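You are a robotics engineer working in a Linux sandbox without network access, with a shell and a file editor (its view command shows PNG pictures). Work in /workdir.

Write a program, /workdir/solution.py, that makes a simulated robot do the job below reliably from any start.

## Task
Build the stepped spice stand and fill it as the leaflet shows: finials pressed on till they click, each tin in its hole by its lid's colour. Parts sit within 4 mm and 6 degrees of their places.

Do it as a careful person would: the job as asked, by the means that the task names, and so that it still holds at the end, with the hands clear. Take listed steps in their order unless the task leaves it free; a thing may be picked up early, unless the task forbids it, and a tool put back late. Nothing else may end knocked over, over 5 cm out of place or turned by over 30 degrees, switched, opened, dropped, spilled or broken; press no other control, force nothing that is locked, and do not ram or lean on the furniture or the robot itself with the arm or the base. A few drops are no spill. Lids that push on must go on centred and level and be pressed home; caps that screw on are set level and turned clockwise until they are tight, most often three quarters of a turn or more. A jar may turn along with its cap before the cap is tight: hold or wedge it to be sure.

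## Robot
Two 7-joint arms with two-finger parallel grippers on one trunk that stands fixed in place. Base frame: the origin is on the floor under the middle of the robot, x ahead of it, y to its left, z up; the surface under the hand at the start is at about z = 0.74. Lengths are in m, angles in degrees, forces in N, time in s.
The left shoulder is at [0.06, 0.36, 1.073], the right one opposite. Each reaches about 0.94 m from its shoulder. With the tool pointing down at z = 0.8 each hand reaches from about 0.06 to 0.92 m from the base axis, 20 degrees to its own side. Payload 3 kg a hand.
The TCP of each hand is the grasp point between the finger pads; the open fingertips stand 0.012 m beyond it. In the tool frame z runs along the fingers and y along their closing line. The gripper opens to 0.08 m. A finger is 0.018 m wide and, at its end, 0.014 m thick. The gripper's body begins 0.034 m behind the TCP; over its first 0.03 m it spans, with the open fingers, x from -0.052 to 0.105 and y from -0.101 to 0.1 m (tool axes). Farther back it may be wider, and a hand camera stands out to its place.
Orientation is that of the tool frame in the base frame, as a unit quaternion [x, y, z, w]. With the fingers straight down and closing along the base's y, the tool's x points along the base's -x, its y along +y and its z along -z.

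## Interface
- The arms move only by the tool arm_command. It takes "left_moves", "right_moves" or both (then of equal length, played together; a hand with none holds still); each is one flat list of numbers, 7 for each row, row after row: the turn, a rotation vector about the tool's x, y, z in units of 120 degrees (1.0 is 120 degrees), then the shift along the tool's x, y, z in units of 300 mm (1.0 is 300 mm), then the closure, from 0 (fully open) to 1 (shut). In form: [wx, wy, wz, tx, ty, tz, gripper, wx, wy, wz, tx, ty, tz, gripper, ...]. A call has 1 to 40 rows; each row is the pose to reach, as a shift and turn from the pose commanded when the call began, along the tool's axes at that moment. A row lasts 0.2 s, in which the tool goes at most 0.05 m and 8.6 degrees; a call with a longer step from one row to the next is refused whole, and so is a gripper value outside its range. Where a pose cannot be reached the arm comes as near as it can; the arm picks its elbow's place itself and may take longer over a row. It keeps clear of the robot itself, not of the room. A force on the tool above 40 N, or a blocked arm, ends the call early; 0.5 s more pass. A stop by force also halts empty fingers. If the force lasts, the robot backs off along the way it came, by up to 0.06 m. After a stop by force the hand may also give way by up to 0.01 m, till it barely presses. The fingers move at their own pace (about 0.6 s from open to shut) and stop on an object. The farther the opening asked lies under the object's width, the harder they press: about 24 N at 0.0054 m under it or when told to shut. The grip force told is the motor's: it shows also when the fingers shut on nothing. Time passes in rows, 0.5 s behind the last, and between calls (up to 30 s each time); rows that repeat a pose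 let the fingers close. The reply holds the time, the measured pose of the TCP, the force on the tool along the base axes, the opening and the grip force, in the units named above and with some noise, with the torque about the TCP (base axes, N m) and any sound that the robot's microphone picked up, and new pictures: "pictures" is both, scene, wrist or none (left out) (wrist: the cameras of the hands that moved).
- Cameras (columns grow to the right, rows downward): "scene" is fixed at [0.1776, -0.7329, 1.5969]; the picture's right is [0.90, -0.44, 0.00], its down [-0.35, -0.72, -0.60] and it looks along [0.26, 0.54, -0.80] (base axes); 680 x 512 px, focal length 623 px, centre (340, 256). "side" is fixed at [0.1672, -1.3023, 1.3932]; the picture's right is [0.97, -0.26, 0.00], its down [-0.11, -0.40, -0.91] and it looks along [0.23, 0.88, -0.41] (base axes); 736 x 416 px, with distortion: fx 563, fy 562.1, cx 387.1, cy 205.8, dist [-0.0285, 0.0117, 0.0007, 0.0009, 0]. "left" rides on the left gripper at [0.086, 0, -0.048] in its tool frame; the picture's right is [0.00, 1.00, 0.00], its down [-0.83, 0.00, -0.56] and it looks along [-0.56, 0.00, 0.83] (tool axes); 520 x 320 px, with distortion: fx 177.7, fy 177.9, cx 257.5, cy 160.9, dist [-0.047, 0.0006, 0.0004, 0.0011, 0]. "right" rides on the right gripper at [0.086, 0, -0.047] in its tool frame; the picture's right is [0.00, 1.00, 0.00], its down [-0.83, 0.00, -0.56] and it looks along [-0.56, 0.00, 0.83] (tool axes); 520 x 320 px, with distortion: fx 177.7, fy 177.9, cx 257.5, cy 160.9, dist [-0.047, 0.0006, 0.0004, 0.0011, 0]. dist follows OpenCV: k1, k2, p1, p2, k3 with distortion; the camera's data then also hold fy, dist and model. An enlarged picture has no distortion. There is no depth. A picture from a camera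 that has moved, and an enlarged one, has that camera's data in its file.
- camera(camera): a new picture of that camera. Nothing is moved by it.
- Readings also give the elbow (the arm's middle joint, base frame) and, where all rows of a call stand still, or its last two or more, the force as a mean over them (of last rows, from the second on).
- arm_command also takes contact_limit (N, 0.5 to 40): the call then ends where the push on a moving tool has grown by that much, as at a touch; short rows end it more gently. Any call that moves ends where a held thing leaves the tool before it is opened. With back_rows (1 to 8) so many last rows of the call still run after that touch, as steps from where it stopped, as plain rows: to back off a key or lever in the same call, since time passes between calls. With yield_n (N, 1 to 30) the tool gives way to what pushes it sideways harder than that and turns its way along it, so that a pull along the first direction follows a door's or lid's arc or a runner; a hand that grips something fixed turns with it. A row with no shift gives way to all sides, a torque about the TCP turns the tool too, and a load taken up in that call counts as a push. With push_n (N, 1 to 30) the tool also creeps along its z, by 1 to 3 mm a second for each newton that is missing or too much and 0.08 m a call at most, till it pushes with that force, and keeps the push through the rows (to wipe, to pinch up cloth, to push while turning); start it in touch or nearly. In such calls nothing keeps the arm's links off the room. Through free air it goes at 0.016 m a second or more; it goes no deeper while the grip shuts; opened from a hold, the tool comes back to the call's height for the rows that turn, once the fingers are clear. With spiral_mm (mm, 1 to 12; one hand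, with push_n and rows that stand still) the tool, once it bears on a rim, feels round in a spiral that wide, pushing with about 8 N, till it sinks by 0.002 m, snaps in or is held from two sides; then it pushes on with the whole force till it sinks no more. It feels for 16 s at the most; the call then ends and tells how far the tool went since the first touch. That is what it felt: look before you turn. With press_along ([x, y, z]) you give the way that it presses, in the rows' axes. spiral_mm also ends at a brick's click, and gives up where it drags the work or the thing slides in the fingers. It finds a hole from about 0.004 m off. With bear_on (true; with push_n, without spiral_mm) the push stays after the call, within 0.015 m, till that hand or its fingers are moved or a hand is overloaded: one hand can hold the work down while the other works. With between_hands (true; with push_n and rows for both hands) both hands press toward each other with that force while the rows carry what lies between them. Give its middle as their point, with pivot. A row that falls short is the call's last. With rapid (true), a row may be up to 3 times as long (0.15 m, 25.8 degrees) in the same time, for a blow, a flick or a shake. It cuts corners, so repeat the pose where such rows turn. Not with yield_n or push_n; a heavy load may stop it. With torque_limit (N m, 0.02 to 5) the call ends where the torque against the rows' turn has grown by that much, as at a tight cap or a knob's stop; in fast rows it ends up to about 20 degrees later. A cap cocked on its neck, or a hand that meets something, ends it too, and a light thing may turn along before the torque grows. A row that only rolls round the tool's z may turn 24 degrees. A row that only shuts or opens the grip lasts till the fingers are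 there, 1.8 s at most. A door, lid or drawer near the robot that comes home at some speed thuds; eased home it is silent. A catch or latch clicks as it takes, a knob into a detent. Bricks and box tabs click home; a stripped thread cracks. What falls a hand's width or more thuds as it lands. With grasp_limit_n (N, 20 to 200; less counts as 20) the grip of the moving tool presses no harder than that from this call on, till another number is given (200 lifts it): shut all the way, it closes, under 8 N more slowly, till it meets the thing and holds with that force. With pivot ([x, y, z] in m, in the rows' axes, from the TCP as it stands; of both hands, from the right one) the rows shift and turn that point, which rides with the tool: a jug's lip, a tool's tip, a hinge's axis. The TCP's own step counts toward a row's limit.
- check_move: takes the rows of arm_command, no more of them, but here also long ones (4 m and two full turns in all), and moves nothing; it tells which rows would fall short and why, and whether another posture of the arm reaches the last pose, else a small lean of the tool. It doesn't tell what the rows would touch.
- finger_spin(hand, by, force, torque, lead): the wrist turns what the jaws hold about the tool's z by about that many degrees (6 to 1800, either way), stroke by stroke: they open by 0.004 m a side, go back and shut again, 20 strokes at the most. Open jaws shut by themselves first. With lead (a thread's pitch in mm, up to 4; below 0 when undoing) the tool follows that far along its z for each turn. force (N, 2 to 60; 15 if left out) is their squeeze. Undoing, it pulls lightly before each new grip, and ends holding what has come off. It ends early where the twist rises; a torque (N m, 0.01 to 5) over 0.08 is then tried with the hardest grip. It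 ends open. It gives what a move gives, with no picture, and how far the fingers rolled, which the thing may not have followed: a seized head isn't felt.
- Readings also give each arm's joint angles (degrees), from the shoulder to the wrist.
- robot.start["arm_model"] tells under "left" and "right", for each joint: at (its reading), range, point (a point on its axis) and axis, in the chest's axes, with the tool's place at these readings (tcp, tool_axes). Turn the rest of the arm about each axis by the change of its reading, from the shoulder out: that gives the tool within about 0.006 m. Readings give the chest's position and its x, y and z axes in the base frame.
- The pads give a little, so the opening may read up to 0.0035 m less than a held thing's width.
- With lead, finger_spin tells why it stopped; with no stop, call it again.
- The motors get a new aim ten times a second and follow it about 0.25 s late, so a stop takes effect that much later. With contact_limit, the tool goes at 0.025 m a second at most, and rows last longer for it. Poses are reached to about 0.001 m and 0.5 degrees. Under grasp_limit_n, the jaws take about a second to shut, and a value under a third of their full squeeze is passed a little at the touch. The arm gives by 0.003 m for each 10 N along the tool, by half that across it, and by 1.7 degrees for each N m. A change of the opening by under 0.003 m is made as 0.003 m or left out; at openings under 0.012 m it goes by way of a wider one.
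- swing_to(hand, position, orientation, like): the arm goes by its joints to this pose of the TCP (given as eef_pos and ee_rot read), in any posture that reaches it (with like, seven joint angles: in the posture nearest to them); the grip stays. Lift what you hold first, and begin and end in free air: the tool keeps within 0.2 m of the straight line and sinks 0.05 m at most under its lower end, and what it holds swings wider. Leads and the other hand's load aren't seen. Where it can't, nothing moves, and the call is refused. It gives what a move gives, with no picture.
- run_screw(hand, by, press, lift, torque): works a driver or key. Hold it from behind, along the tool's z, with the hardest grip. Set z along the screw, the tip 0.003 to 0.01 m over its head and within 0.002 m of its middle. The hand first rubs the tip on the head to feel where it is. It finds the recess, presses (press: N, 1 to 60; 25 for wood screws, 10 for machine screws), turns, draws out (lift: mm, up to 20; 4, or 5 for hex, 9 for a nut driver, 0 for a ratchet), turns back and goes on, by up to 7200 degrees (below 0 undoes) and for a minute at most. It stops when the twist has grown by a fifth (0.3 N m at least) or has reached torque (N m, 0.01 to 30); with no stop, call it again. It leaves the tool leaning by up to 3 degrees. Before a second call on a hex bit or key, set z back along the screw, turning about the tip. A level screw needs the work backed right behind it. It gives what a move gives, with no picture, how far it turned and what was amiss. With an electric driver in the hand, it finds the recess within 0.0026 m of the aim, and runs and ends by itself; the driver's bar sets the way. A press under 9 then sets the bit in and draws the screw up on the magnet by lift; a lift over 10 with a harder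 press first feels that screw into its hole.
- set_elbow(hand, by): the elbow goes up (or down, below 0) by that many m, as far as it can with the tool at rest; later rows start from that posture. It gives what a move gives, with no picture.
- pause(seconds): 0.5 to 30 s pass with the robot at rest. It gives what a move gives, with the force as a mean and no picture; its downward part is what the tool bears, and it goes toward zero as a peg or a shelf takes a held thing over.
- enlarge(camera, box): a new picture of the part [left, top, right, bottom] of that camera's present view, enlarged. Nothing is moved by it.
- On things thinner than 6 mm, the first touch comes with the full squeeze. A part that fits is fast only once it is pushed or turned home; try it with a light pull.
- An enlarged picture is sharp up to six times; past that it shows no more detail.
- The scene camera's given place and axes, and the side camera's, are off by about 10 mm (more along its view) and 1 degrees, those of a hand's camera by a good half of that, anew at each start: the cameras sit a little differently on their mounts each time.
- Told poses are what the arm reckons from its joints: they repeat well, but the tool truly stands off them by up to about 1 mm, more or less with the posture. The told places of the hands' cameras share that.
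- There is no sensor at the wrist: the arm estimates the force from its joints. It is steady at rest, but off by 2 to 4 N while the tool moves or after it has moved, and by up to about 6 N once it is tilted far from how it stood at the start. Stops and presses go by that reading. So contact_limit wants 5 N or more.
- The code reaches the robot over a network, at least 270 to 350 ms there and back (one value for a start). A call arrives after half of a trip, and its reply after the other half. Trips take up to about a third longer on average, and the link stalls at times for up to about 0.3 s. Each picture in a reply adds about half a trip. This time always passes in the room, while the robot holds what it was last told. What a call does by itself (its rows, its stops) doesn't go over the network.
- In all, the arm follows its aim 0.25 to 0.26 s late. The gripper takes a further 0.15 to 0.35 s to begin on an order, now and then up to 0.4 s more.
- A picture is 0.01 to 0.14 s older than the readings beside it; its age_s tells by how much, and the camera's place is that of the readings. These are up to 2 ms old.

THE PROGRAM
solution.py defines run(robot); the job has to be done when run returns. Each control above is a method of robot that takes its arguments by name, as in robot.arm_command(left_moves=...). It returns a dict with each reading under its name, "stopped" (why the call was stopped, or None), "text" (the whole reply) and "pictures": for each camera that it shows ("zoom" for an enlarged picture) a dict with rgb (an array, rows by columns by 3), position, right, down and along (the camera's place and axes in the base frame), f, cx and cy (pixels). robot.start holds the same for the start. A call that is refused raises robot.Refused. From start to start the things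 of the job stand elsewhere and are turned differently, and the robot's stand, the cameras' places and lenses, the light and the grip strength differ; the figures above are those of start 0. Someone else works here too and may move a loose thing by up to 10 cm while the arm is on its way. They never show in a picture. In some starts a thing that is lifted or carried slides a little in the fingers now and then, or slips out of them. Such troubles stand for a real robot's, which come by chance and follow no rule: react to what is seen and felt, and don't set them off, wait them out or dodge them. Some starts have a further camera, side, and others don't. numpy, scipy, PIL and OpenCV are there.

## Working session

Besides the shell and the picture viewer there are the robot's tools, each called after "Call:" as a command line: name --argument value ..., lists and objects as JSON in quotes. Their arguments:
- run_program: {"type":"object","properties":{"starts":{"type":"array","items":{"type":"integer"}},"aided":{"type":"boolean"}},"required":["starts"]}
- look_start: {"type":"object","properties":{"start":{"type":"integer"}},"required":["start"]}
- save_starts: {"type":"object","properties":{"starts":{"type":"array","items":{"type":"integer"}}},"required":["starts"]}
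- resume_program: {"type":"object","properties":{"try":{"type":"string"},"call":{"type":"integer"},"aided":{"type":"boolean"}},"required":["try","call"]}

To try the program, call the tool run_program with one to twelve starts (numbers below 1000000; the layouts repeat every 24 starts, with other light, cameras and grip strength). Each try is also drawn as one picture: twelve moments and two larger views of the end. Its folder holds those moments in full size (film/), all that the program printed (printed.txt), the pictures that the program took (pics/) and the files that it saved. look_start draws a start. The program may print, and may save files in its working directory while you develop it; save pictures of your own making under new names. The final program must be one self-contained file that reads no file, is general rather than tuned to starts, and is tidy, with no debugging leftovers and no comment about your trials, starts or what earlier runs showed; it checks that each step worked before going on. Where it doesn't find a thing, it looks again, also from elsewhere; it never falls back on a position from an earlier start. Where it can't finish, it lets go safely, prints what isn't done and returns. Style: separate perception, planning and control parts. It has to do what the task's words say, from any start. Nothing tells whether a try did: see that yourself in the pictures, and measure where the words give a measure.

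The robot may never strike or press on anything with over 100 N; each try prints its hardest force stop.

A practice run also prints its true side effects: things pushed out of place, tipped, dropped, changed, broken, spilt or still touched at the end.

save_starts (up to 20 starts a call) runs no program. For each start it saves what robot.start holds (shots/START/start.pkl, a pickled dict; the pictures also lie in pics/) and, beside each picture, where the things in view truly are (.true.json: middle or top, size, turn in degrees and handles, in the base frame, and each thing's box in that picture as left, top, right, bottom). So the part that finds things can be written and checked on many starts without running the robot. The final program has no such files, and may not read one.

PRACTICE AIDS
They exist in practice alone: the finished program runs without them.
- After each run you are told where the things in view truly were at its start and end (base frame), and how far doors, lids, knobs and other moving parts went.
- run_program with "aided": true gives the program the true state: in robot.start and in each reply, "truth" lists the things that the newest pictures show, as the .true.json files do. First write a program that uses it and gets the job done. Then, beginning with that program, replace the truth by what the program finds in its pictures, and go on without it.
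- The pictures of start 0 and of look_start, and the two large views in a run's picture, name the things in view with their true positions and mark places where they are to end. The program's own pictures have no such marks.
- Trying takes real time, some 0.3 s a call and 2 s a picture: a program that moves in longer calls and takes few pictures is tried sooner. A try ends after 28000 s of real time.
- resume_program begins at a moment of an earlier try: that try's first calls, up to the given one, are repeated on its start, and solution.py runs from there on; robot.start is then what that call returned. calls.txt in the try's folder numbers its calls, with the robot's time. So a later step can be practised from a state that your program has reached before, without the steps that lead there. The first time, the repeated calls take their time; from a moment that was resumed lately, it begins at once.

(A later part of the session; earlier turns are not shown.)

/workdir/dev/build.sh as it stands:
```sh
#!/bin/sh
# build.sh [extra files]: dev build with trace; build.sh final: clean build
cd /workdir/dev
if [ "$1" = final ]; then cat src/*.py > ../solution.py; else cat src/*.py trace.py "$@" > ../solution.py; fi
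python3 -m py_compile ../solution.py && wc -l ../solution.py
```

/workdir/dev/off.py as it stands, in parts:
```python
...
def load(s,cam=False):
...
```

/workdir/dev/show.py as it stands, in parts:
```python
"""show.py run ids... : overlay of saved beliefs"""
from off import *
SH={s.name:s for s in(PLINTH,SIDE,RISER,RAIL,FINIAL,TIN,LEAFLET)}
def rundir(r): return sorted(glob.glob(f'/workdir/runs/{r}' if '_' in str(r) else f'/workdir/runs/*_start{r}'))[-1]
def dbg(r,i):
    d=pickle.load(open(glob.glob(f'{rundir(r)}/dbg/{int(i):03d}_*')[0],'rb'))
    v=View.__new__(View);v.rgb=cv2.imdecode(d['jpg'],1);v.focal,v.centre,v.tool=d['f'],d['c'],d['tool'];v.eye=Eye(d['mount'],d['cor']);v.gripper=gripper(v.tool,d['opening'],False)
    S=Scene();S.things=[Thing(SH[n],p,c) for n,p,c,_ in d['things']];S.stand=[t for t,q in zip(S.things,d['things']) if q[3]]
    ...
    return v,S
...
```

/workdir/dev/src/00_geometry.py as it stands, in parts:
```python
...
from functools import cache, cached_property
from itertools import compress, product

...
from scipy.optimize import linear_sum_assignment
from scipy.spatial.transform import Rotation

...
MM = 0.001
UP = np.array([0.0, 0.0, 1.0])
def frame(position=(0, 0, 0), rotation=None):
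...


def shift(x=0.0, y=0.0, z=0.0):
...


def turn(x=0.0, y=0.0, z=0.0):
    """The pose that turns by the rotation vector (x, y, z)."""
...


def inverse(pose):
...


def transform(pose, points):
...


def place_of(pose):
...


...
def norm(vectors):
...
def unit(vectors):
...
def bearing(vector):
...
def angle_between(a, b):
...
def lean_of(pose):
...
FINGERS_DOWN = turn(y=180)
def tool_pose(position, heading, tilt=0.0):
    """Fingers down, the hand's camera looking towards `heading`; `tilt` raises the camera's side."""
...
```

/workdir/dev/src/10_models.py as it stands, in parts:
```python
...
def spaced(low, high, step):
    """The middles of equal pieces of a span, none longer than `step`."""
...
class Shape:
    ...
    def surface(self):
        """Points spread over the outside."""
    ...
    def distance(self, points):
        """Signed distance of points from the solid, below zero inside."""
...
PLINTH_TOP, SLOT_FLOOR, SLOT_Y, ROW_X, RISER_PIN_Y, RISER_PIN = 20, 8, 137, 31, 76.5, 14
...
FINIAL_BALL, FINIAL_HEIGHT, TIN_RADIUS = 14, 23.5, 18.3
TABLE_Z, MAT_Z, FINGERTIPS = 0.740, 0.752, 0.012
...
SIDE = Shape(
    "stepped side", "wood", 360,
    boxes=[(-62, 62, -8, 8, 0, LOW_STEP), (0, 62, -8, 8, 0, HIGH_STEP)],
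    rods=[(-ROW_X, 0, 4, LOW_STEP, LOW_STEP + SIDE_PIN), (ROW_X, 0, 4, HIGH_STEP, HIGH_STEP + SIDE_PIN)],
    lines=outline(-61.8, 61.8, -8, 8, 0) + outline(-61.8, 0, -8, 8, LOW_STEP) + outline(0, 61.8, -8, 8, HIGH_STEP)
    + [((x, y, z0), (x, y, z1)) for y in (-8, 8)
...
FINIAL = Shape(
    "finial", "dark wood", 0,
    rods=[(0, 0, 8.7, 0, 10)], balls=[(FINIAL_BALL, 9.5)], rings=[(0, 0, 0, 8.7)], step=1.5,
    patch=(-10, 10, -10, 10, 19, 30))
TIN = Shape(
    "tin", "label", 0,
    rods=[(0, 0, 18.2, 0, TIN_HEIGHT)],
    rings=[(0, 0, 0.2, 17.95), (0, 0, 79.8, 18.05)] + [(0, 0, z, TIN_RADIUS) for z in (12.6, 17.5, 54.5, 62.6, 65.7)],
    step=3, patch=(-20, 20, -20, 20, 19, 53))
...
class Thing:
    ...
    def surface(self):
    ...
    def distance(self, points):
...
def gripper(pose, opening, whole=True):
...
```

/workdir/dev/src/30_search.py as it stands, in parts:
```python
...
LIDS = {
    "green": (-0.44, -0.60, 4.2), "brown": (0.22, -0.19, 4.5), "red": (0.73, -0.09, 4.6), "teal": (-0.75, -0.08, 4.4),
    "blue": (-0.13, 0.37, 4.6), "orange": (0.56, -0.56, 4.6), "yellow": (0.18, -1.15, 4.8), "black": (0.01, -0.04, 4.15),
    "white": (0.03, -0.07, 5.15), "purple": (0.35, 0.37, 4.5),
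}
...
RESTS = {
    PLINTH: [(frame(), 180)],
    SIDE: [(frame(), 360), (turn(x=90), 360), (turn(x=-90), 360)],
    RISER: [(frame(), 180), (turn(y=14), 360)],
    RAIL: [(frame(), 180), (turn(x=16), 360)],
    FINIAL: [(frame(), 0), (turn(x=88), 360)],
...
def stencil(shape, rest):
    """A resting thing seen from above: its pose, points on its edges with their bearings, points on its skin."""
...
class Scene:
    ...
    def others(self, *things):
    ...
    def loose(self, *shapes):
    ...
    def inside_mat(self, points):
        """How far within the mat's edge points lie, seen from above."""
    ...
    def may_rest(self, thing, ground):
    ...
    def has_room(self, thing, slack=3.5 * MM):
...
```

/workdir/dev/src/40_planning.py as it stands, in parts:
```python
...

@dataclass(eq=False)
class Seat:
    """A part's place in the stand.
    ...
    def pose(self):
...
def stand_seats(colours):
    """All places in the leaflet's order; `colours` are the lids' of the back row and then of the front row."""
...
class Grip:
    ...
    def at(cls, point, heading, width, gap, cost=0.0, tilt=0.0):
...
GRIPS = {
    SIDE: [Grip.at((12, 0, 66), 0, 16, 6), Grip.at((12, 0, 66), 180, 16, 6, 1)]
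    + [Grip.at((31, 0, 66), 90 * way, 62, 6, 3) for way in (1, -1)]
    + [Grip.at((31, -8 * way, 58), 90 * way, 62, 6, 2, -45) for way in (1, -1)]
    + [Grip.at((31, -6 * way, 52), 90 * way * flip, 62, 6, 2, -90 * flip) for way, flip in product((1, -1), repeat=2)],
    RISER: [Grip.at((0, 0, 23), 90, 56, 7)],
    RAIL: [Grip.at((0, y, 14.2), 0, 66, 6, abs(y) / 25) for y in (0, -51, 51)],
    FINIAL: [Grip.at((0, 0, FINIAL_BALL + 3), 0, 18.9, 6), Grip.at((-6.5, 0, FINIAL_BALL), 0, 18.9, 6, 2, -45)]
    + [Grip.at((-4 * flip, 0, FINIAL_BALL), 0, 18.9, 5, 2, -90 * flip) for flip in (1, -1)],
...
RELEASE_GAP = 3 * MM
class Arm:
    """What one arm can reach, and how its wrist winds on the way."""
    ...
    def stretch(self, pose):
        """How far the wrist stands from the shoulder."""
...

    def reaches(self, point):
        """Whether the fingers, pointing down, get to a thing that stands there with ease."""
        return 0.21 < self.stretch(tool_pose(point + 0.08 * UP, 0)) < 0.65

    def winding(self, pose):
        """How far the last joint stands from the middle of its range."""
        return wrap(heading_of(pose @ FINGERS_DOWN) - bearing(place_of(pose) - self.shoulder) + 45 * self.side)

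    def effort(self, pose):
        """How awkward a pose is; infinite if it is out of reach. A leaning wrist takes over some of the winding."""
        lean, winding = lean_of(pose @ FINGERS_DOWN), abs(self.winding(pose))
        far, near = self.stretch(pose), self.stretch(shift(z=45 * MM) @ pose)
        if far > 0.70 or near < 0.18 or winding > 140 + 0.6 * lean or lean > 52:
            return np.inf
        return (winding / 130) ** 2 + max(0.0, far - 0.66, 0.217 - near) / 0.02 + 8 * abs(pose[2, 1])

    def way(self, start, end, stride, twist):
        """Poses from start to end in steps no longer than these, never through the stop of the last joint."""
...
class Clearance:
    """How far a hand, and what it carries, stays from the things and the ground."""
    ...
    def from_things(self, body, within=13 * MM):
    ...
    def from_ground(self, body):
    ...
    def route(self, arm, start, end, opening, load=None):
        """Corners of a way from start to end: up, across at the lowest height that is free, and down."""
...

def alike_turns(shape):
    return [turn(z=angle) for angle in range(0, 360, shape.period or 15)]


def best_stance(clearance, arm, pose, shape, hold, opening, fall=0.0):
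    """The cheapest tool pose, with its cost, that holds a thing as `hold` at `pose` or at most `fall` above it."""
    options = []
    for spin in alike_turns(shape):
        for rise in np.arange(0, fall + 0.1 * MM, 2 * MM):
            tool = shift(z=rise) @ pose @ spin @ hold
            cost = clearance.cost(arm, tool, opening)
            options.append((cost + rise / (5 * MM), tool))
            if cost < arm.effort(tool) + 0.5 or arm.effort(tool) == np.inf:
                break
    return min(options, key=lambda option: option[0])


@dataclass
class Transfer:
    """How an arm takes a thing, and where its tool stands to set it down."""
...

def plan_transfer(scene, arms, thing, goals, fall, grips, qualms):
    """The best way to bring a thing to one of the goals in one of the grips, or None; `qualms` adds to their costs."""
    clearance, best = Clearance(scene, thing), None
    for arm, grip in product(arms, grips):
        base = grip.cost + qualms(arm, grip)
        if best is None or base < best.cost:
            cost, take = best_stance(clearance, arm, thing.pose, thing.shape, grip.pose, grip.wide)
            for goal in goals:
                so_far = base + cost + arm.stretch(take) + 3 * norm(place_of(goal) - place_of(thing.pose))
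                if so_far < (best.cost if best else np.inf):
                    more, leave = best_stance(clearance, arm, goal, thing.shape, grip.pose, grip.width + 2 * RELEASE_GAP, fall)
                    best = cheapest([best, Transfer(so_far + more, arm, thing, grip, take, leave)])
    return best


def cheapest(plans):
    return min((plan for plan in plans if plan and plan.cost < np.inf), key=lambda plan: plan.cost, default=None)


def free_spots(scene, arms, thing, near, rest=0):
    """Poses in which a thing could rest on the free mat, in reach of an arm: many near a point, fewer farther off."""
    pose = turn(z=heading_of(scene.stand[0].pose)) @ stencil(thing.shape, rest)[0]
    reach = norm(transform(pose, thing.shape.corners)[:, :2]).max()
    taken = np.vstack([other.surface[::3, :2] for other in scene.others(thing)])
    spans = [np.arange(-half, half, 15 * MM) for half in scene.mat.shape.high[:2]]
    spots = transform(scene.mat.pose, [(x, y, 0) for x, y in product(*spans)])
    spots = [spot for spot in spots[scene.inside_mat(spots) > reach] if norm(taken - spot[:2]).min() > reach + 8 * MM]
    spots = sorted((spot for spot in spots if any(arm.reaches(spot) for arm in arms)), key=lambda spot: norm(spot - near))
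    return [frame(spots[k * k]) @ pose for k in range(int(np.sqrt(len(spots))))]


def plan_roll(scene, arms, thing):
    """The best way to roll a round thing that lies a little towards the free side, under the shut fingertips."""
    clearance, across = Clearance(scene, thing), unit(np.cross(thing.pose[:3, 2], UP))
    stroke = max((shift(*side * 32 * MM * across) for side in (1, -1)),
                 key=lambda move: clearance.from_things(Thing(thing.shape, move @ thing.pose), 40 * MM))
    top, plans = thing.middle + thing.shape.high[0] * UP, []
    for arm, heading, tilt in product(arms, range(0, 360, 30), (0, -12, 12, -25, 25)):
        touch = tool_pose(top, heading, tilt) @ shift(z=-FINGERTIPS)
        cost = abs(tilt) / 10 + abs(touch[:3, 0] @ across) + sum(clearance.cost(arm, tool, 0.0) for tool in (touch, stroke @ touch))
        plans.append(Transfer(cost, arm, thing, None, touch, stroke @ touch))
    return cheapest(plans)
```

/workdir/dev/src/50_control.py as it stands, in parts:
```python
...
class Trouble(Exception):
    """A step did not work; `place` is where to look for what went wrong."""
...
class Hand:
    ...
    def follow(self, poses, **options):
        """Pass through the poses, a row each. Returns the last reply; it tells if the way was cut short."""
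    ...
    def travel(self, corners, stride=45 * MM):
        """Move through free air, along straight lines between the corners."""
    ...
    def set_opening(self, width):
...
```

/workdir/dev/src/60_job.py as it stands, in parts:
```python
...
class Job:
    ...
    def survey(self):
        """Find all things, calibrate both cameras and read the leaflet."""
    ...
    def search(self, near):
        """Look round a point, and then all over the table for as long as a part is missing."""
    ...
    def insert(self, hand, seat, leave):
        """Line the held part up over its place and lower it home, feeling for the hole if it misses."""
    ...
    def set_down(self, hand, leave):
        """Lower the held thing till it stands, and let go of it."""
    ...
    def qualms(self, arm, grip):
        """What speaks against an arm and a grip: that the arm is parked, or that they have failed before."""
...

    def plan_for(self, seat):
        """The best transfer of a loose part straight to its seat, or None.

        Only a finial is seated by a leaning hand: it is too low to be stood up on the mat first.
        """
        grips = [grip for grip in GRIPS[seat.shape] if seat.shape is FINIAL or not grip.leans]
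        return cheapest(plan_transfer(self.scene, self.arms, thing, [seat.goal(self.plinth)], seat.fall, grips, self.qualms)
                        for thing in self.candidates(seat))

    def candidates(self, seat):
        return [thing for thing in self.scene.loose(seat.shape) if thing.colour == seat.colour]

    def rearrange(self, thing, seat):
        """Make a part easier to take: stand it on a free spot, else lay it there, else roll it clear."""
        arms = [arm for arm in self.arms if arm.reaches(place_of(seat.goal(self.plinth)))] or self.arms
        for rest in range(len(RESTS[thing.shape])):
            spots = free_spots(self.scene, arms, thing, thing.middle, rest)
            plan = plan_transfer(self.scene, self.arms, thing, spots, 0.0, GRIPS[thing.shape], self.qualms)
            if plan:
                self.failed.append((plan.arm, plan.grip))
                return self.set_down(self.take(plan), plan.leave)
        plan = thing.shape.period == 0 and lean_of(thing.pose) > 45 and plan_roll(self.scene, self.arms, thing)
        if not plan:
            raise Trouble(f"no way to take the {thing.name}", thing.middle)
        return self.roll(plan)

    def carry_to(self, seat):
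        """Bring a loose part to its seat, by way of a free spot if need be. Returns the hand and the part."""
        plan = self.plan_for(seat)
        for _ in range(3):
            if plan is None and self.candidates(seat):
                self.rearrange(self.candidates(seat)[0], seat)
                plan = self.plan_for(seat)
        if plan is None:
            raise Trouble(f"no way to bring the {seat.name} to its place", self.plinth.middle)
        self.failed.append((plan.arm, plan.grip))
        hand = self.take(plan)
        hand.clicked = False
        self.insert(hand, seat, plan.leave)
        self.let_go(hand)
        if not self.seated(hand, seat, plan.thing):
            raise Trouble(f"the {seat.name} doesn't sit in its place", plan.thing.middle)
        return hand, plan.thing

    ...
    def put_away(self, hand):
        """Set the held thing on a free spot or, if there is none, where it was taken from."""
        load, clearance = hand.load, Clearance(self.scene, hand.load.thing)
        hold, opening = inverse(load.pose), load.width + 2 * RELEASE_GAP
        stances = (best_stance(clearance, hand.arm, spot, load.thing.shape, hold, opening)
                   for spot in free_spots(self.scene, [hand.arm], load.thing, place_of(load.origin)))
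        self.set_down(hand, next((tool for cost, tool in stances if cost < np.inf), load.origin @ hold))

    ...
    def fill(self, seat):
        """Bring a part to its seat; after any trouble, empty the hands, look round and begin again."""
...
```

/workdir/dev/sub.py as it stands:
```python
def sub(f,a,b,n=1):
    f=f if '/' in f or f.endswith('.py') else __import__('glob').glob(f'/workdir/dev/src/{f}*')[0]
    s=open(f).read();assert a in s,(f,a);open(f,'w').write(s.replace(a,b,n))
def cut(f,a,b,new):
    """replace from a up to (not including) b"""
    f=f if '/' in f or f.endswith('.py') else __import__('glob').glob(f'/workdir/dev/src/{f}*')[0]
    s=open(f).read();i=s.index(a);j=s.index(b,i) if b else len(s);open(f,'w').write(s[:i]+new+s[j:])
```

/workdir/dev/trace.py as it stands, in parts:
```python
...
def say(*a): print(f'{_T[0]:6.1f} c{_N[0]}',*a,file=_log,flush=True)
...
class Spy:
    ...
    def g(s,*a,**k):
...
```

```bash
cd /workdir/dev && cat > mc.py <<'E'
"""mc.py shape n: planner coverage for things lying at random"""
from show import *
import re,os
arms=[Arm(n,(0,0,1.073)) for n in('right','left')]
q=lambda a,g:0
rng=np.random.default_rng(int(sys.argv[3]) if len(sys.argv)>3 else 0)
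def first_id(run,pat):
    for l in open(rundir(run)+'/trace.txt'):
        m=re.search(pat+r'.*#(\d+)',l)
        if m: return m[1]
def solve(S,t,seat,depth=0):
    goal=S.stand[0].pose@seat.pose
    grips=[g for g in GRIPS[t.shape] if t.shape is FINIAL or not g.leans]
    if plan_transfer(S,arms,t,[goal],seat.fall,grips,q): return 'direct'
    if depth>2: return 'LOOP'
    A=[a for a in arms if a.reaches(place_of(goal))] or arms
    for rest in range(len(RESTS[t.shape])):
        p=plan_transfer(S,arms,t,free_spots(S,A,t,t.middle,rest),0.,GRIPS[t.shape],q)
        if p:
            t.pose=p.leave@inverse(p.grip.pose);return f'r{rest}>'+solve(S,t,seat,depth+1)
    p=t.shape.period==0 and lean_of(t.pose)>45 and plan_roll(S,arms,t)
    if p: t.pose=p.leave@inverse(p.take)@t.pose;return 'roll>'+solve(S,t,seat,depth+1)
    return 'NONE'
kind=sys.argv[1];sh={'tin':TIN,'side':SIDE,'finial':FINIAL,'utin':TIN}[kind];out={}
for i in range(int(sys.argv[2])):
    run=os.path.basename(rng.choice(glob.glob('/workdir/runs/018_*')));seats=stand_seats(list(LIDS))
    seat=rng.choice([s for s in seats if s.shape is sh])
    k=seats.index(seat);ids=[re.search(r'#(\d+)',l)[1] for l in open(rundir(run)+'/trace.txt') if 'SEATED' in l]
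    v,S=dbg(run,ids[k]);t=min(S.loose(sh),key=lambda t:norm(t.middle-transform(S.stand[0].pose@seat.pose,sh.middle)));S.things.remove(t)
    for _ in range(200):
        p=place_of(S.stand[0].pose)+(rng.uniform(-.1,.3),rng.uniform(-.4,.4) if sh is not TIN else rng.uniform(-.2,.45),0);ins=S.inside_mat(p)[0]
        p[2]=MAT_Z if ins>0 else TABLE_Z
        if -.03<ins<0 or ins<-.08: continue
        t.pose=frame(p)@turn(z=rng.uniform(0,360))@stencil(sh,0 if kind=='utin' else rng.integers(1,len(RESTS[sh])))[0]
        if S.has_room(t,.1*MM) and S.may_rest(t,p[2]): break
    S.things.append(t);rel=(t.middle-place_of(S.stand[0].pose));h=bearing(t.pose[:3,2]);gap=Clearance(S,t).from_things(t,.05);t0=time.time();r=solve(S,t,seat);out[r]=out.get(r,0)+1
    if 'NONE' in r or 'LOOP' in r: print(run,seat.name,rel,'hd',round(h),'gap',round(gap*1e3),r,round(time.time()-t0))
print(out)
E
(timeout 550 python3 mc.py side 30 > /tmp/m1.txt 2>&1; timeout 200 python3 mc.py finial 30 >> /tmp/m1.txt 2>&1) & timeout 550 python3 mc.py tin 80 > /tmp/m2.txt 2>&1; wait; cat /tmp/m1.txt /tmp/m2.txt
```

```text
018_start1 right side [ 0.233 -0.367  0.008] hd 173 gap 27 r1>r1>r1>LOOP 1
018_start1 left side [ 0.219 -0.198  0.008] hd 46 gap 4 NONE 0
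018_start22 left side [ 0.081  0.353 -0.003] hd -90 gap 4 NONE 0
018_start22 left side [ 0.244  0.396 -0.003] hd 75 gap 16 NONE 0
018_start21 left side [ 0.185  0.345 -0.003] hd -44 gap 7 NONE 0
018_start22 right side [ 0.03  -0.243  0.009] hd 47 gap 10 NONE 0
018_start21 right side [ 0.217  0.383 -0.003] hd -146 gap 26 NONE 0
018_start23 left side [ 0.049  0.387 -0.003] hd -117 gap 31 NONE 0
018_start4 left side [-0.011  0.377 -0.004] hd -28 gap 15 NONE 0
018_start21 right side [-0.086 -0.231  0.009] hd 139 gap 30 NONE 0
018_start1 left side [-0.019 -0.316  0.008] hd -88 gap 6 NONE 0
018_start4 right side [-0.024  0.388 -0.004] hd 53 gap 18 NONE 0
018_start23 right side [ 0.308  0.334 -0.003] hd 14 gap 0 NONE 0
018_start1 left side [ 0.082  0.403 -0.004] hd 96 gap 32 NONE 0
018_start21 right side [-0.069  0.385 -0.003] hd 150 gap 16 NONE 0
018_start20 right side [ 0.074  0.351 -0.005] hd -158 gap 21 NONE 0
018_start1 left side [ 0.212 -0.396  0.008] hd -43 gap 5 NONE 0
018_start1 left side [-0.08  -0.284  0.008] hd 30 gap 5 NONE 0
018_start20 right side [ 0.19  -0.365  0.007] hd -173 gap 20 NONE 0
018_start1 left side [-0.092  0.393 -0.004] hd 117 gap 12 NONE 0
018_start22 right side [-0.003  0.369 -0.003] hd -61 gap 15 NONE 0
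018_start22 right side [-0.006  0.404 -0.003] hd 104 gap 14 NONE 0
018_start22 left side [ 0.309  0.179 -0.003] hd 32 gap 2 NONE 0
018_start20 left side [ 0.179 -0.325  0.008] hd -72 gap 17 NONE 0
018_start17 right side [-0.023  0.391 -0.004] hd 117 gap 6 NONE 0
018_start4 right side [ 0.177  0.381 -0.004] hd -57 gap 46 NONE 0
018_start22 left side [ 0.23  -0.322  0.009] hd 41 gap 10 NONE 0
018_start17 right side [ 0.087  0.389 -0.004] hd 116 gap 9 NONE 0
018_start23 right side [-0.108  0.387 -0.003] hd 144 gap 34 NONE 0
{'r1>r1>r1>LOOP': 1, 'NONE': 28, 'r0>direct': 1}
018_start1 back left finial [ 0.009 -0.379  0.009] hd -84 gap 50 r1>r1>r1>LOOP 4
018_start4 back right finial [0.253 0.087 0.009] hd 173 gap 50 r1>r1>r1>LOOP 3
018_start17 back left finial [-0.076  0.178  0.009] hd -27 gap 8 roll>roll>roll>LOOP 3
018_start22 back right finial [ 0.122 -0.15   0.011] hd 62 gap 34 roll>r1>r1>LOOP 3
018_start1 back right finial [0.163 0.125 0.009] hd 158 gap 50 roll>roll>roll>LOOP 3
018_start17 front right finial [ 0.122 -0.133  0.009] hd 124 gap 36 roll>roll>r1>LOOP 3
018_start13 front right finial [0.068 0.311 0.009] hd -8 gap 4 NONE 1
018_start17 back left finial [-0.078  0.263  0.009] hd -167 gap 8 NONE 1
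018_start13 front left finial [ 0.038 -0.308  0.009] hd 136 gap 50 r1>r1>r1>LOOP 4
018_start1 back right finial [ 0.076  0.375 -0.003] hd 90 gap 42 roll>r1>r1>LOOP 3
018_start22 front right finial [ 0.144  0.385 -0.001] hd -108 gap 22 roll>roll>roll>LOOP 2
018_start22 front right finial [0.201 0.009 0.011] hd 101 gap 50 r1>r1>r1>LOOP 4
018_start4 back right finial [0.054 0.19  0.009] hd 166 gap 5 NONE 1
018_start20 back right finial [-0.059  0.173  0.009] hd -116 gap 2 NONE 1
018_start17 back right finial [ 0.302  0.359 -0.004] hd -36 gap 22 r1>r1>r1>LOOP 3
018_start13 back right finial [0.257 0.27  0.009] hd 83 gap 18 NONE 1
018_start23 back left finial [-0.092  0.194  0.01 ] hd 131 gap 6 roll>roll>r1>LOOP 4
018_start13 front left finial [ 0.198 -0.     0.009] hd -116 gap 50 r1>r1>r1>LOOP 3
018_start4 front right finial [-0.004 -0.216  0.009] hd -130 gap 41 r1>r1>r1>LOOP 3
018_start4 front left finial [0.117 0.259 0.009] hd 112 gap 11 NONE 1
018_start23 front right finial [0.111 0.068 0.01 ] hd -145 gap 28 roll>roll>r1>LOOP 2
018_start20 front left finial [-0.077  0.268  0.009] hd 60 gap 1 NONE 1
018_start1 back right finial [ 0.189  0.347 -0.003] hd -44 gap 27 roll>roll>roll>LOOP 2
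018_start22 back right finial [ 0.084  0.379 -0.001] hd -171 gap 46 roll>roll>r1>LOOP 3
018_start22 front right finial [ 0.104 -0.136  0.011] hd -92 gap 19 roll>roll>r1>LOOP 3
018_start17 front right finial [-0.038  0.3    0.009] hd -158 gap 3 NONE 1
{'r1>r1>r1>LOOP': 7, 'roll>roll>roll>LOOP': 4, 'roll>r1>r1>LOOP': 2, 'roll>direct': 1, 'roll>roll>r1>LOOP': 5, 'NONE': 8, 'r1>direct': 2, 'roll>roll>r1>direct': 1}
018_start17 black tin [0.116 0.089 0.019] hd -115 gap 8 roll>r1>r1>LOOP 4
018_start22 purple tin [-0.07   0.224  0.019] hd 9 gap 25 r1>r1>r1>LOOP 5
018_start22 white tin [-0.063  0.261  0.019] hd -166 gap 13 roll>r1>r1>LOOP 4
018_start22 green tin [-0.019  0.214  0.02 ] hd -166 gap 6 NONE 2
018_start21 orange tin [0.144 0.196 0.019] hd 48 gap 10 roll>roll>roll>LOOP 3
{'r1>r0>direct': 39, 'r0>direct': 31, 'roll>r1>r1>LOOP': 2, 'r1>r1>r1>LOOP': 1, 'roll>r1>r0>direct': 4, 'r1>r1>r0>direct': 1, 'NONE': 1, 'roll>roll>roll>LOOP': 1}
```

```bash
cd /workdir/dev && python3 - <<'E'
from sub import *
sub('00','from itertools import compress, product','from itertools import compress, islice, product')
sub('00','from scipy.spatial.transform','from scipy.spatial import KDTree\nfrom scipy.spatial.transform')
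cut('40','def plan_transfer(','def plan_roll(','''def cheapest(plans):
    return min((plan for plan in plans if plan and plan.cost < np.inf), key=lambda plan: plan.cost, default=None)


class Planner:
    """Plans for one loose thing; `qualms` tells what speaks against an arm and a grip."""

    def __init__(self, scene, arms, thing, qualms):
        self.scene, self.arms, self.thing, self.qualms = scene, arms, thing, qualms
        self.clearance, self.grips = Clearance(scene, thing), GRIPS[thing.shape]

    def transfer(self, start, goals, grips, fall=0.0):
        """The best way to bring the thing from `start` to one of the goals in one of the grips, or None."""
        shape, best = self.thing.shape, None
        for arm, grip in product(self.arms, grips):
            base = grip.cost + self.qualms(arm, grip)
            if best is None or base < best.cost:
                cost, take = best_stance(self.clearance, arm, start, shape, grip.pose, grip.wide)
                for goal in goals:
                    so_far = base + cost + arm.stretch(take) + 3 * norm(place_of(goal) - place_of(start))
                    if so_far < (best.cost if best else np.inf):
                        more, leave = best_stance(self.clearance, arm, goal, shape, grip.pose, grip.width + 2 * RELEASE_GAP, fall)
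                        best = cheapest([best, Transfer(so_far + more, arm, self.thing, grip, take, leave)])
        return best

    def to_seat(self, start, seat):
        """Straight to the seat. Only a finial is seated by a leaning hand: it is too low to be stood up first."""
        grips = [grip for grip in self.grips if seat.shape is FINIAL or not grip.leans]
        return self.transfer(start, [seat.goal(self.scene.stand[0])], grips, seat.fall)

    def detour(self, seat):
        """To a free spot from which the thing can go on: standing if it can be stood up, else lying the right way."""
        here, spots = self.thing.pose, self.free_spots
        standing = list(islice((spot for spot in spots(0) if self.to_seat(spot, seat)), 40))
        leaning = [grip for grip in self.grips if grip.leans]
        lying = (spot for rest in range(1, len(RESTS[seat.shape])) for spot in spots(rest)
                 if self.to_seat(spot, seat) or self.transfer(spot, standing, leaning))
        return self.transfer(here, standing, self.grips) or self.transfer(here, list(islice(lying, 30)), leaning)

    def free_spots(self, rest):
        """Poses in which the thing could rest on the mat or the plinth: many near where it is, fewer farther off."""
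        scene, shape, plinth, spots = self.scene, self.thing.shape, self.scene.stand[0], []
        points = np.vstack([other.surface[::2] for other in scene.others(self.thing)])
        floors = [(scene.mat.pose, scene.mat.shape.high[:2]), (plinth.pose @ shift(z=PLINTH_TOP * MM), (0.075, 0.125))]
        for floor, half in floors:
            local = transform(inverse(floor), points)
            taken = KDTree(local[local[:, 2] > 4 * MM, :2])
            grid = np.array(list(product(*(spaced(-h, h, 20 * MM) for h in half))))
            for heading in range(0, 360, 45 if rest or shape.period else 360):
                pose = turn(z=heading) @ stencil(shape, rest)[0]
                feet = grid[:, None] + transform(pose, shape.surface[::1 + len(shape.surface) // 80])[:, :2]
                free = (abs(feet) < half).all(axis=(1, 2)) & (taken.query(feet)[0].min(axis=1) > 14 * MM)
                spots += [floor @ shift(x, y) @ pose for x, y in grid[free]]
        spots.sort(key=lambda spot: norm(place_of(spot) - self.thing.middle))
        return [spots[k] for k in np.unique(np.linspace(0, 1, 90, endpoint=False) ** 2 * len(spots) // 1).astype(int)] if spots else []

    def roll(self):
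        """The best way to roll a round thing that lies a little towards the free side, under the shut fingertips."""
        thing, clearance, plans = self.thing, self.clearance, []
        if thing.shape.period or lean_of(thing.pose) < 45:
            return None
        across, top = unit(np.cross(thing.pose[:3, 2], UP)), thing.middle + thing.shape.high[0] * UP
        stroke = max((shift(*side * 32 * MM * across) for side in (1, -1)),
                     key=lambda move: clearance.from_things(Thing(thing.shape, move @ thing.pose), 40 * MM))
        for arm, heading, tilt in product(self.arms, range(0, 360, 30), (0, -12, 12, -25, 25)):
            touch = tool_pose(top, heading, tilt) @ shift(z=-FINGERTIPS)
            cost = sum(clearance.cost(arm, tool, 0.0) for tool in (touch, stroke @ touch))
            plans.append(Transfer(cost + abs(tilt) / 10 + abs(touch[:3, 0] @ across), arm, thing, None, touch, stroke @ touch))
        return cheapest(plans)
''')
cut('40','def plan_roll(',None,'')
cut('40','    def reaches(','    def winding(','')
cut('60','    def plan_for(self, seat):','    def candidates(','''    def planner(self, thing):
        return Planner(self.scene, self.arms, thing, self.qualms)

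    def plan_for(self, seat):
        """The best transfer of a loose part straight to its seat, or None."""
        return cheapest(self.planner(thing).to_seat(thing.pose, seat) for thing in self.candidates(seat))

''')
cut('60','    def rearrange(','    def carry_to(','''    def rearrange(self, seat):
        """Make a part for a seat easier to take: move it to a free spot or, failing that, roll it clear."""
        planners = [self.planner(thing) for thing in self.candidates(seat)]
        if plan := cheapest(planner.detour(seat) for planner in planners):
            self.failed.append((plan.arm, plan.grip))
            self.set_down(self.take(plan), plan.leave)
        elif plan := cheapest(planner.roll() for planner in planners):
            self.roll(plan)
        else:
            raise Trouble(f"no way to take the {seat.name}", planners[0].thing.middle)

''')
sub('60','self.rearrange(self.candidates(seat)[0], seat)','self.rearrange(seat)')
cut('60','        load, clearance = hand.load, Clearance','        self.set_down(hand, next(','''        load, planner = hand.load, self.planner(hand.load.thing)
        hold, opening = inverse(load.pose), load.width + 2 * RELEASE_GAP
        stances = (best_stance(planner.clearance, hand.arm, spot, load.thing.shape, hold, opening)
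                   for spot in planner.free_spots(0))
''')
cut('mc.py','def solve(','kind=sys','''def solve(S,t,seat,depth=0):
    P=Planner(S,arms,t,q)
    if P.to_seat(t.pose,seat): return 'direct'
    if depth>2: return 'LOOP'
    p=P.detour(seat)
    if p: t.pose=p.leave@inverse(p.grip.pose);return f'r{int(lean_of(t.pose)>45)}>'+solve(S,t,seat,depth+1)
    p=P.roll()
    if p: t.pose=p.leave@inverse(p.take)@t.pose;return 'roll>'+solve(S,t,seat,depth+1)
    return 'NONE'
''')
sub('mc.py',"rng.uniform(-.4,.4) if sh is not TIN else rng.uniform(-.2,.45)","rng.uniform(-.35,.2) if sh is not TIN else rng.uniform(-.2,.45)")
sub('mc.py',"        if -.03<ins<0","        if sh is SIDE and S.stand[0].distance((p+(0,0,.01))[None])[0]<0: p[2]+=.0205\n        if -.03<ins<0")
sub('mc.py',"    if 'NONE' in r or","    T=max(T,time.time()-t0)\n    if 'NONE' in r or")
sub('mc.py',"out={}","out={};T=0")
sub('mc.py',"print(out)","print(out,T)")
sub('mc.py',"rng.uniform(-.1,.3)","rng.uniform(-.1,.1 if sh is SIDE else .3)")
E
(timeout 280 python3 -u mc.py side 30 > /tmp/m1.txt 2>&1; timeout 280 python3 -u mc.py finial 30 >> /tmp/m1.txt 2>&1) & timeout 550 python3 -u mc.py tin 60 > /tmp/m2.txt 2>&1; wait; cat /tmp/m1.txt /tmp/m2.txt
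```

```text
018_start23 right side [-0.051  0.019  0.029] hd 162 gap 1 NONE 6
018_start13 right side [ 0.005 -0.228  0.008] hd 38 gap 3 NONE 6
{'r1>r0>direct': 6, 'r0>direct': 22, 'NONE': 2} 7.321844100952148
Traceback (most recent call last):
  File "/workdir/dev/mc.py", line 33, in <module>
    S.things.append(t);rel=(t.middle-place_of(S.stand[0].pose));h=bearing(t.pose[:3,2]);gap=Clearance(S,t).from_things(t,.05);t0=time.time();r=solve(S,t,seat);out[r]=out.get(r,0)+1
                                                                                                                                               ~~~~~^^^^^^^^^^
  File "/workdir/dev/mc.py", line 13, in solve
    if P.to_seat(t.pose,seat): return 'direct'
       ~~~~~~~~~^^^^^^^^^^^^^
  File "/workdir/dev/src/40_planning.py", line 251, in to_seat
    return self.transfer(start, [seat.goal(self.scene.stand[0])], grips, seat.fall)
                                 ~~~~~~~~~^^^^^^^^^^^^^^^^^^^^^
  File "/workdir/dev/src/40_planning.py", line 32, in goal
    found = np.array([transform(inverse(plinth.pose) @ seat.facing(plinth) @ inverse(seat.pose), point)
                                                       ~~~~~~~~~~~^^^^^^^^
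  File "/workdir/dev/src/40_planning.py", line 44, in facing
    return nearest_alike(self.thing.pose, self.shape, plinth.pose)
                         ^^^^^^^^^^^^^^^
AttributeError: 'NoneType' object has no attribute 'pose'
Traceback (most recent call last):
  File "/workdir/dev/mc.py", line 33, in <module>
    S.things.append(t);rel=(t.middle-place_of(S.stand[0].pose));h=bearing(t.pose[:3,2]);gap=Clearance(S,t).from_things(t,.05);t0=time.time();r=solve(S,t,seat);out[r]=out.get(r,0)+1
                                                                                                                                               ~~~~~^^^^^^^^^^
  File "/workdir/dev/mc.py", line 13, in solve
    if P.to_seat(t.pose,seat): return 'direct'
       ~~~~~~~~~^^^^^^^^^^^^^
  File "/workdir/dev/src/40_planning.py", line 251, in to_seat
    return self.transfer(start, [seat.goal(self.scene.stand[0])], grips, seat.fall)
                                 ~~~~~~~~~^^^^^^^^^^^^^^^^^^^^^
  File "/workdir/dev/src/40_planning.py", line 32, in goal
    found = np.array([transform(inverse(plinth.pose) @ seat.facing(plinth) @ inverse(seat.pose), point)
                                                       ~~~~~~~~~~~^^^^^^^^
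  File "/workdir/dev/src/40_planning.py", line 44, in facing
    return nearest_alike(self.thing.pose, self.shape, plinth.pose)
                         ^^^^^^^^^^^^^^^
AttributeError: 'NoneType' object has no attribute 'pose'
```

```bash
cd /workdir/dev && python3 - <<'E'
from sub import *
sub('mc.py',"    k=seats.index(seat);","    seat.guides=();k=seats.index(seat);")
E
timeout 560 python3 -u mc.py finial 30 > /tmp/m1.txt 2>&1 & timeout 560 python3 -u mc.py tin 50 > /tmp/m2.txt 2>&1; wait; cat /tmp/m1.txt /tmp/m2.txt
```

```text
018_start1 back left finial [ 0.009 -0.339  0.009] hd -84 gap 50 roll>roll>roll>LOOP 195
018_start4 back right finial [ 0.253 -0.015  0.009] hd 173 gap 50 roll>roll>roll>LOOP 234
```

```bash
cd /workdir/dev && cat > /tmp/t7.py <<'E'
import sys;sys.path.insert(0,'/workdir/dev')
from show import *
import re
arms=[Arm(n,(0,0,1.073)) for n in('right','left')]
for run in('018_start1','018_start4','018_start22'):
  seats=stand_seats(list(LIDS));ids=[re.search(r'#(\d+)',l)[1] for l in open(rundir(run)+'/trace.txt') if 'SEATED' in l]
  for k in range(5,9):
    seat=seats[k];v,S=dbg(run,ids[k]);goal=S.stand[0].pose@seat.pose;t=min(S.loose(FINIAL),key=lambda t:norm(t.middle-place_of(goal)));C=Clearance(S,t);g=GRIPS[FINIAL][1]
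    print(run,seat.name)
    for a in arms:
        o=[]
        for spin in alike_turns(FINIAL)[::2]:
            tool=goal@spin@g.pose;h=gripper(tool,g.width+.006);o.append('e' if a.effort(tool)==np.inf else f'{C.from_things(h)*1e3:.1f}/{C.from_ground(h)*1e3:.0f}')
        print('   ',a.name,*o)
E
python3 /tmp/t7.py | head -24
```

```text
018_start1 front left finial
    right 1.1/33 -0.4/33 -7.3/21 -13.6/21 -15.4/21 -14.5/21 -13.7/21 -12.0/21 -13.9/21 e -0.3/21 -0.7/33
    left 1.1/33 -0.4/33 -7.3/21 e -15.4/21 -14.5/21 -13.7/21 -12.0/21 -13.9/21 -2.5/21 -0.3/21 -0.7/33
018_start1 front right finial
    right 0.5/32 -0.6/32 -0.5/20 -2.2/20 -7.6/20 -12.2/21 -14.0/21 -14.0/21 e -13.5/21 -7.1/21 -0.1/32
    left 0.5/32 -0.6/32 -0.5/20 e e e -14.0/21 -14.0/21 -15.2/21 -13.5/21 -7.1/21 -0.1/32
018_start1 back left finial
    right 0.6/56 -0.5/56 -0.6/56 -13.4/56 -0.6/56 -0.2/56 0.3/56 e e e -0.6/56 -14.3/56
    left 0.6/56 -0.5/56 -0.6/56 -13.4/56 -0.6/56 -0.2/56 0.3/56 -5.6/56 -14.1/56 -4.2/56 -0.6/56 -14.3/56
018_start1 back right finial
    right 0.3/56 -0.8/56 -0.8/55 0.1/55 -0.9/55 -0.6/55 0.1/55 -0.3/55 e -13.4/56 -0.9/56 -0.5/56
    left 0.3/56 -0.8/56 -0.8/55 e e e e -0.3/55 -0.8/56 -13.4/56 -0.9/56 -0.5/56
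018_start4 front left finial
    right 0.4/33 -0.4/33 -7.2/21 -13.3/21 -14.9/21 -13.8/21 -13.9/21 e e e -14.2/21 -0.3/33
    left 0.4/33 -0.4/33 -7.2/21 -13.3/21 -14.9/21 -13.8/21 -13.9/21 -14.2/21 -14.8/21 -2.1/21 -14.2/21 -0.3/33
018_start4 front right finial
    right 0.7/33 -0.5/33 -0.5/21 -2.2/20 -7.7/20 -12.2/20 -14.0/20 -14.3/20 -14.8/20 e -7.7/20 -0.3/32
    left 0.7/33 -0.5/33 -0.5/21 e -7.7/20 -12.2/20 -14.0/20 -14.3/20 -14.8/20 -13.4/20 -7.7/20 -0.3/32
018_start4 back left finial
    right 0.7/56 -0.6/56 -0.7/56 -13.8/56 -0.3/56 0.1/56 e e e e -0.8/56 -0.6/56
    left 0.7/56 -0.6/56 -0.7/56 -13.8/56 e 0.1/56 -0.1/55 -6.5/55 -14.2/56 -5.8/56 -0.8/56 -0.6/56
018_start4 back right finial
    right 0.6/56 -0.9/56 -0.6/56 -0.3/55 -0.4/55 -0.2/55 -0.2/55 -0.3/55 -0.9/55 -13.7/55 -0.9/55 -0.9/56
    left 0.6/56 -0.9/56 -0.6/56 e e e -0.2/55 -0.3/55 -0.9/55 -13.7/55 -0.9/55 -0.9/56
```

```bash
cd /workdir/dev && python3 - <<'E'
from sub import *
sub('40','Grip.at((-6.5, 0, FINIAL_BALL), 0, 18.9, 6, 2, -45)','Grip.at((-6.5, 0, FINIAL_BALL + 3), 0, 18.9, 6, 2, -45)')
cut('40','        lean, winding = lean_of(pose @ FINGERS_DOWN)','        return (winding / 130)','''        lean = angle_between(pose[:3, 2], -UP)
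        if lean > 52:
            return np.inf
        winding, far, near = abs(self.winding(pose)), self.stretch(pose), self.stretch(shift(z=45 * MM) @ pose)
        if far > 0.70 or near < 0.18 or winding > 140 + 0.6 * lean:
            return np.inf
''')
cut('40','def alike_turns(','@dataclass\nclass Transfer','''@cache
def alike_turns(shape):
    return [turn(z=angle) for angle in range(0, 360, shape.period or 15)]


def best_stance(clearance, arm, pose, shape, hold, opening, fall=0.0):
    """The cheapest tool pose, with its cost, that holds a thing as `hold` at `pose` or at most `fall` above it."""
    tools = [pose @ spin @ hold for spin in alike_turns(shape)]
    efforts, best = [arm.effort(tool) for tool in tools], (np.inf, tools[0])
    for k, rise in product(np.argsort(efforts), np.arange(0, fall + 0.1 * MM, 2 * MM)):
        if efforts[k] + rise / (5 * MM) < best[0] - 0.05:
            tool = shift(z=rise) @ tools[k]
            best = min(best, (clearance.cost(arm, tool, opening) + rise / (5 * MM), tool), key=lambda option: option[0])
    return best


''')
cut('40','    def transfer(self, start','    def free_spots','''    def take(self, arm, grip, pose):
        return best_stance(self.clearance, arm, pose, self.thing.shape, grip.pose, grip.wide)

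    def leave(self, arm, grip, pose, fall=0.0):
        return best_stance(self.clearance, arm, pose, self.thing.shape, grip.pose, grip.width + 2 * RELEASE_GAP, fall)

    def transfer(self, goals, grips, fall=0.0):
        """The best way to bring the thing to one of the goals in one of the grips, or None."""
        best = None
        for arm, grip in product(self.arms, grips):
            base = grip.cost + self.qualms(arm, grip)
            if best is None or base < best.cost:
                cost, take = self.take(arm, grip, self.thing.pose)
                for goal in goals:
                    so_far = base + cost + arm.stretch(take) + 3 * norm(place_of(goal) - place_of(self.thing.pose))
                    if so_far < (best.cost if best else np.inf):
                        more, leave = self.leave(arm, grip, goal, fall)
                        best = cheapest([best, Transfer(so_far + more, arm, self.thing, grip, take, leave)])
        return best

    def to_seat(self, seat):
        return self.transfer([seat.goal(self.scene.stand[0])], self.seating, seat.fall)

    def detour(self, seat):
        """The best way to a free spot from which the thing can go on: standing if may be, else lying the right way."""
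        def able(grips, goals, fall=0.0):
            return [(arm, grip) for arm, grip in product(self.arms, grips)
                    if any(self.leave(arm, grip, goal, fall)[0] < np.inf for goal in goals)]

        def handy(rest, ways):
            spots = (spot for spot in self.free_spots(rest) if any(self.take(*way, spot)[0] < 5 for way in ways))
            return list(islice(spots, 25))

        onward = able(self.seating, [seat.goal(self.scene.stand[0])], seat.fall)
        standing = handy(0, onward)
        if (plan := self.transfer(standing, self.grips)) or not self.leaning:
            return plan
        onward += able(self.leaning, standing)
        return self.transfer([spot for rest in range(1, len(RESTS[seat.shape])) for spot in handy(rest, onward)], self.leaning)

''')
sub('40','''        self.clearance, self.grips = Clearance(scene, thing), GRIPS[thing.shape]
''','''        self.clearance, self.grips = Clearance(scene, thing), GRIPS[thing.shape]
        self.leaning = [grip for grip in self.grips if grip.leans]
        # Only a finial is seated by a leaning hand: it is too low to be stood up on the mat first.
        self.seating = [grip for grip in self.grips if thing.shape is FINIAL or not grip.leans]
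''')
sub('60','to_seat(thing.pose, seat)','to_seat(seat)')
sub('mc.py','to_seat(t.pose,seat)','to_seat(seat)')
E
(timeout 280 python3 -u mc.py finial 30 > /tmp/m1.txt 2>&1;timeout 280 python3 -u mc.py side 30 >> /tmp/m1.txt 2>&1) & timeout 560 python3 -u mc.py tin 80 > /tmp/m2.txt 2>&1; wait; cat /tmp/m1.txt /tmp/m2.txt
```

```text
018_start20 back right finial [ 0.267 -0.192  0.009] hd 104 gap 28 roll>roll>roll>LOOP 4
018_start20 back left finial [0.11  0.15  0.009] hd -66 gap 23 NONE 5
018_start17 front right finial [ 0.111 -0.03   0.009] hd -145 gap 25 roll>roll>roll>LOOP 6
018_start22 back right finial [0.084 0.185 0.011] hd -171 gap 1 NONE 5
018_start20 back left finial [ 0.253 -0.221  0.009] hd -39 gap 43 roll>roll>roll>LOOP 4
018_start1 back left finial [ 0.017 -0.241  0.009] hd 152 gap 50 roll>roll>roll>LOOP 6
{'direct': 11, 'r1>direct': 11, 'roll>roll>roll>LOOP': 4, 'NONE': 2, 'roll>roll>r1>direct': 1, 'roll>roll>direct': 1} 8.421612739562988
018_start23 right side [-0.051  0.019  0.029] hd 162 gap 1 NONE 2
018_start13 right side [ 0.005 -0.228  0.008] hd 38 gap 3 NONE 2
{'r1>r0>direct': 6, 'r0>direct': 22, 'NONE': 2} 2.5620486736297607
018_start22 green tin [-0.019  0.214  0.02 ] hd -166 gap 6 NONE 6
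018_start21 orange tin [0.144 0.196 0.019] hd 48 gap 10 roll>roll>roll>LOOP 13
{'r1>r0>direct': 41, 'r0>direct': 31, 'roll>r1>r0>direct': 6, 'NONE': 1, 'roll>roll>roll>LOOP': 1} 12.701070547103882
```

```bash
cd /workdir/dev && python3 - <<'E'
from sub import *
sub('40','move @ thing.pose), 40 * MM))','move @ thing.pose), 0.12))')
E
cat > e7.py <<'E'


# ---- experiment: let go of things on the way, then let the job recover ----
_st=int(os.getcwd().split('start')[-1].split('_')[0]);_rng=np.random.default_rng(_st)
_DROP=DROPS(_st,_rng)
_ins=Job.insert
def _dropping(s,hand,seat,leave):
    if seat.name in _DROP:
        lean=_DROP.pop(seat.name)
        end=shift(z=seat.entry+25*MM)@leave;C=Clearance(s.scene,hand.load.thing)
        way=[hand.pose]
        for c in C.route(hand.arm,hand.pose,end,hand.opening,hand.load): way+=hand.arm.way(way[-1],c,.03,8)
        k=int(_rng.uniform(.15,.85)*len(way))+1
        hand.follow(way[1:k+1])
        if lean: hand.travel([shift(z=.015)@hand.aim.pose@turn(x=lean*_rng.choice([-1,1]))])
        say('DROP',seat.name,hand.load.thing.middle*1e3,'over plinth',(hand.load.thing.middle-place_of(s.plinth.pose))*1e3)
        hand.set_opening(min(.08,hand.load.width+.012));hand.follow([hand.aim.pose]*3);hand.set_opening(0.)
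    return _ins(s,hand,seat,leave)
Job.insert=_dropping
def _build(s):
    s.survey()
    for seat in s.seats[:UPTO]:
        s.fill(seat)
        if seat.thing is None and seat.shape not in (FINIAL, TIN): return
Job.build=_build
E
cat > /tmp/d1.py <<'E'

UPTO=9
def DROPS(st,r):
    return {r.choice(['left side','right side']):12, r.choice(['riser','front rail','back rail']):0, r.choice(['front left finial','back right finial','back left finial']):0}
E
./build.sh /tmp/d1.py e7.py
```

```text
1841 ../solution.py
```

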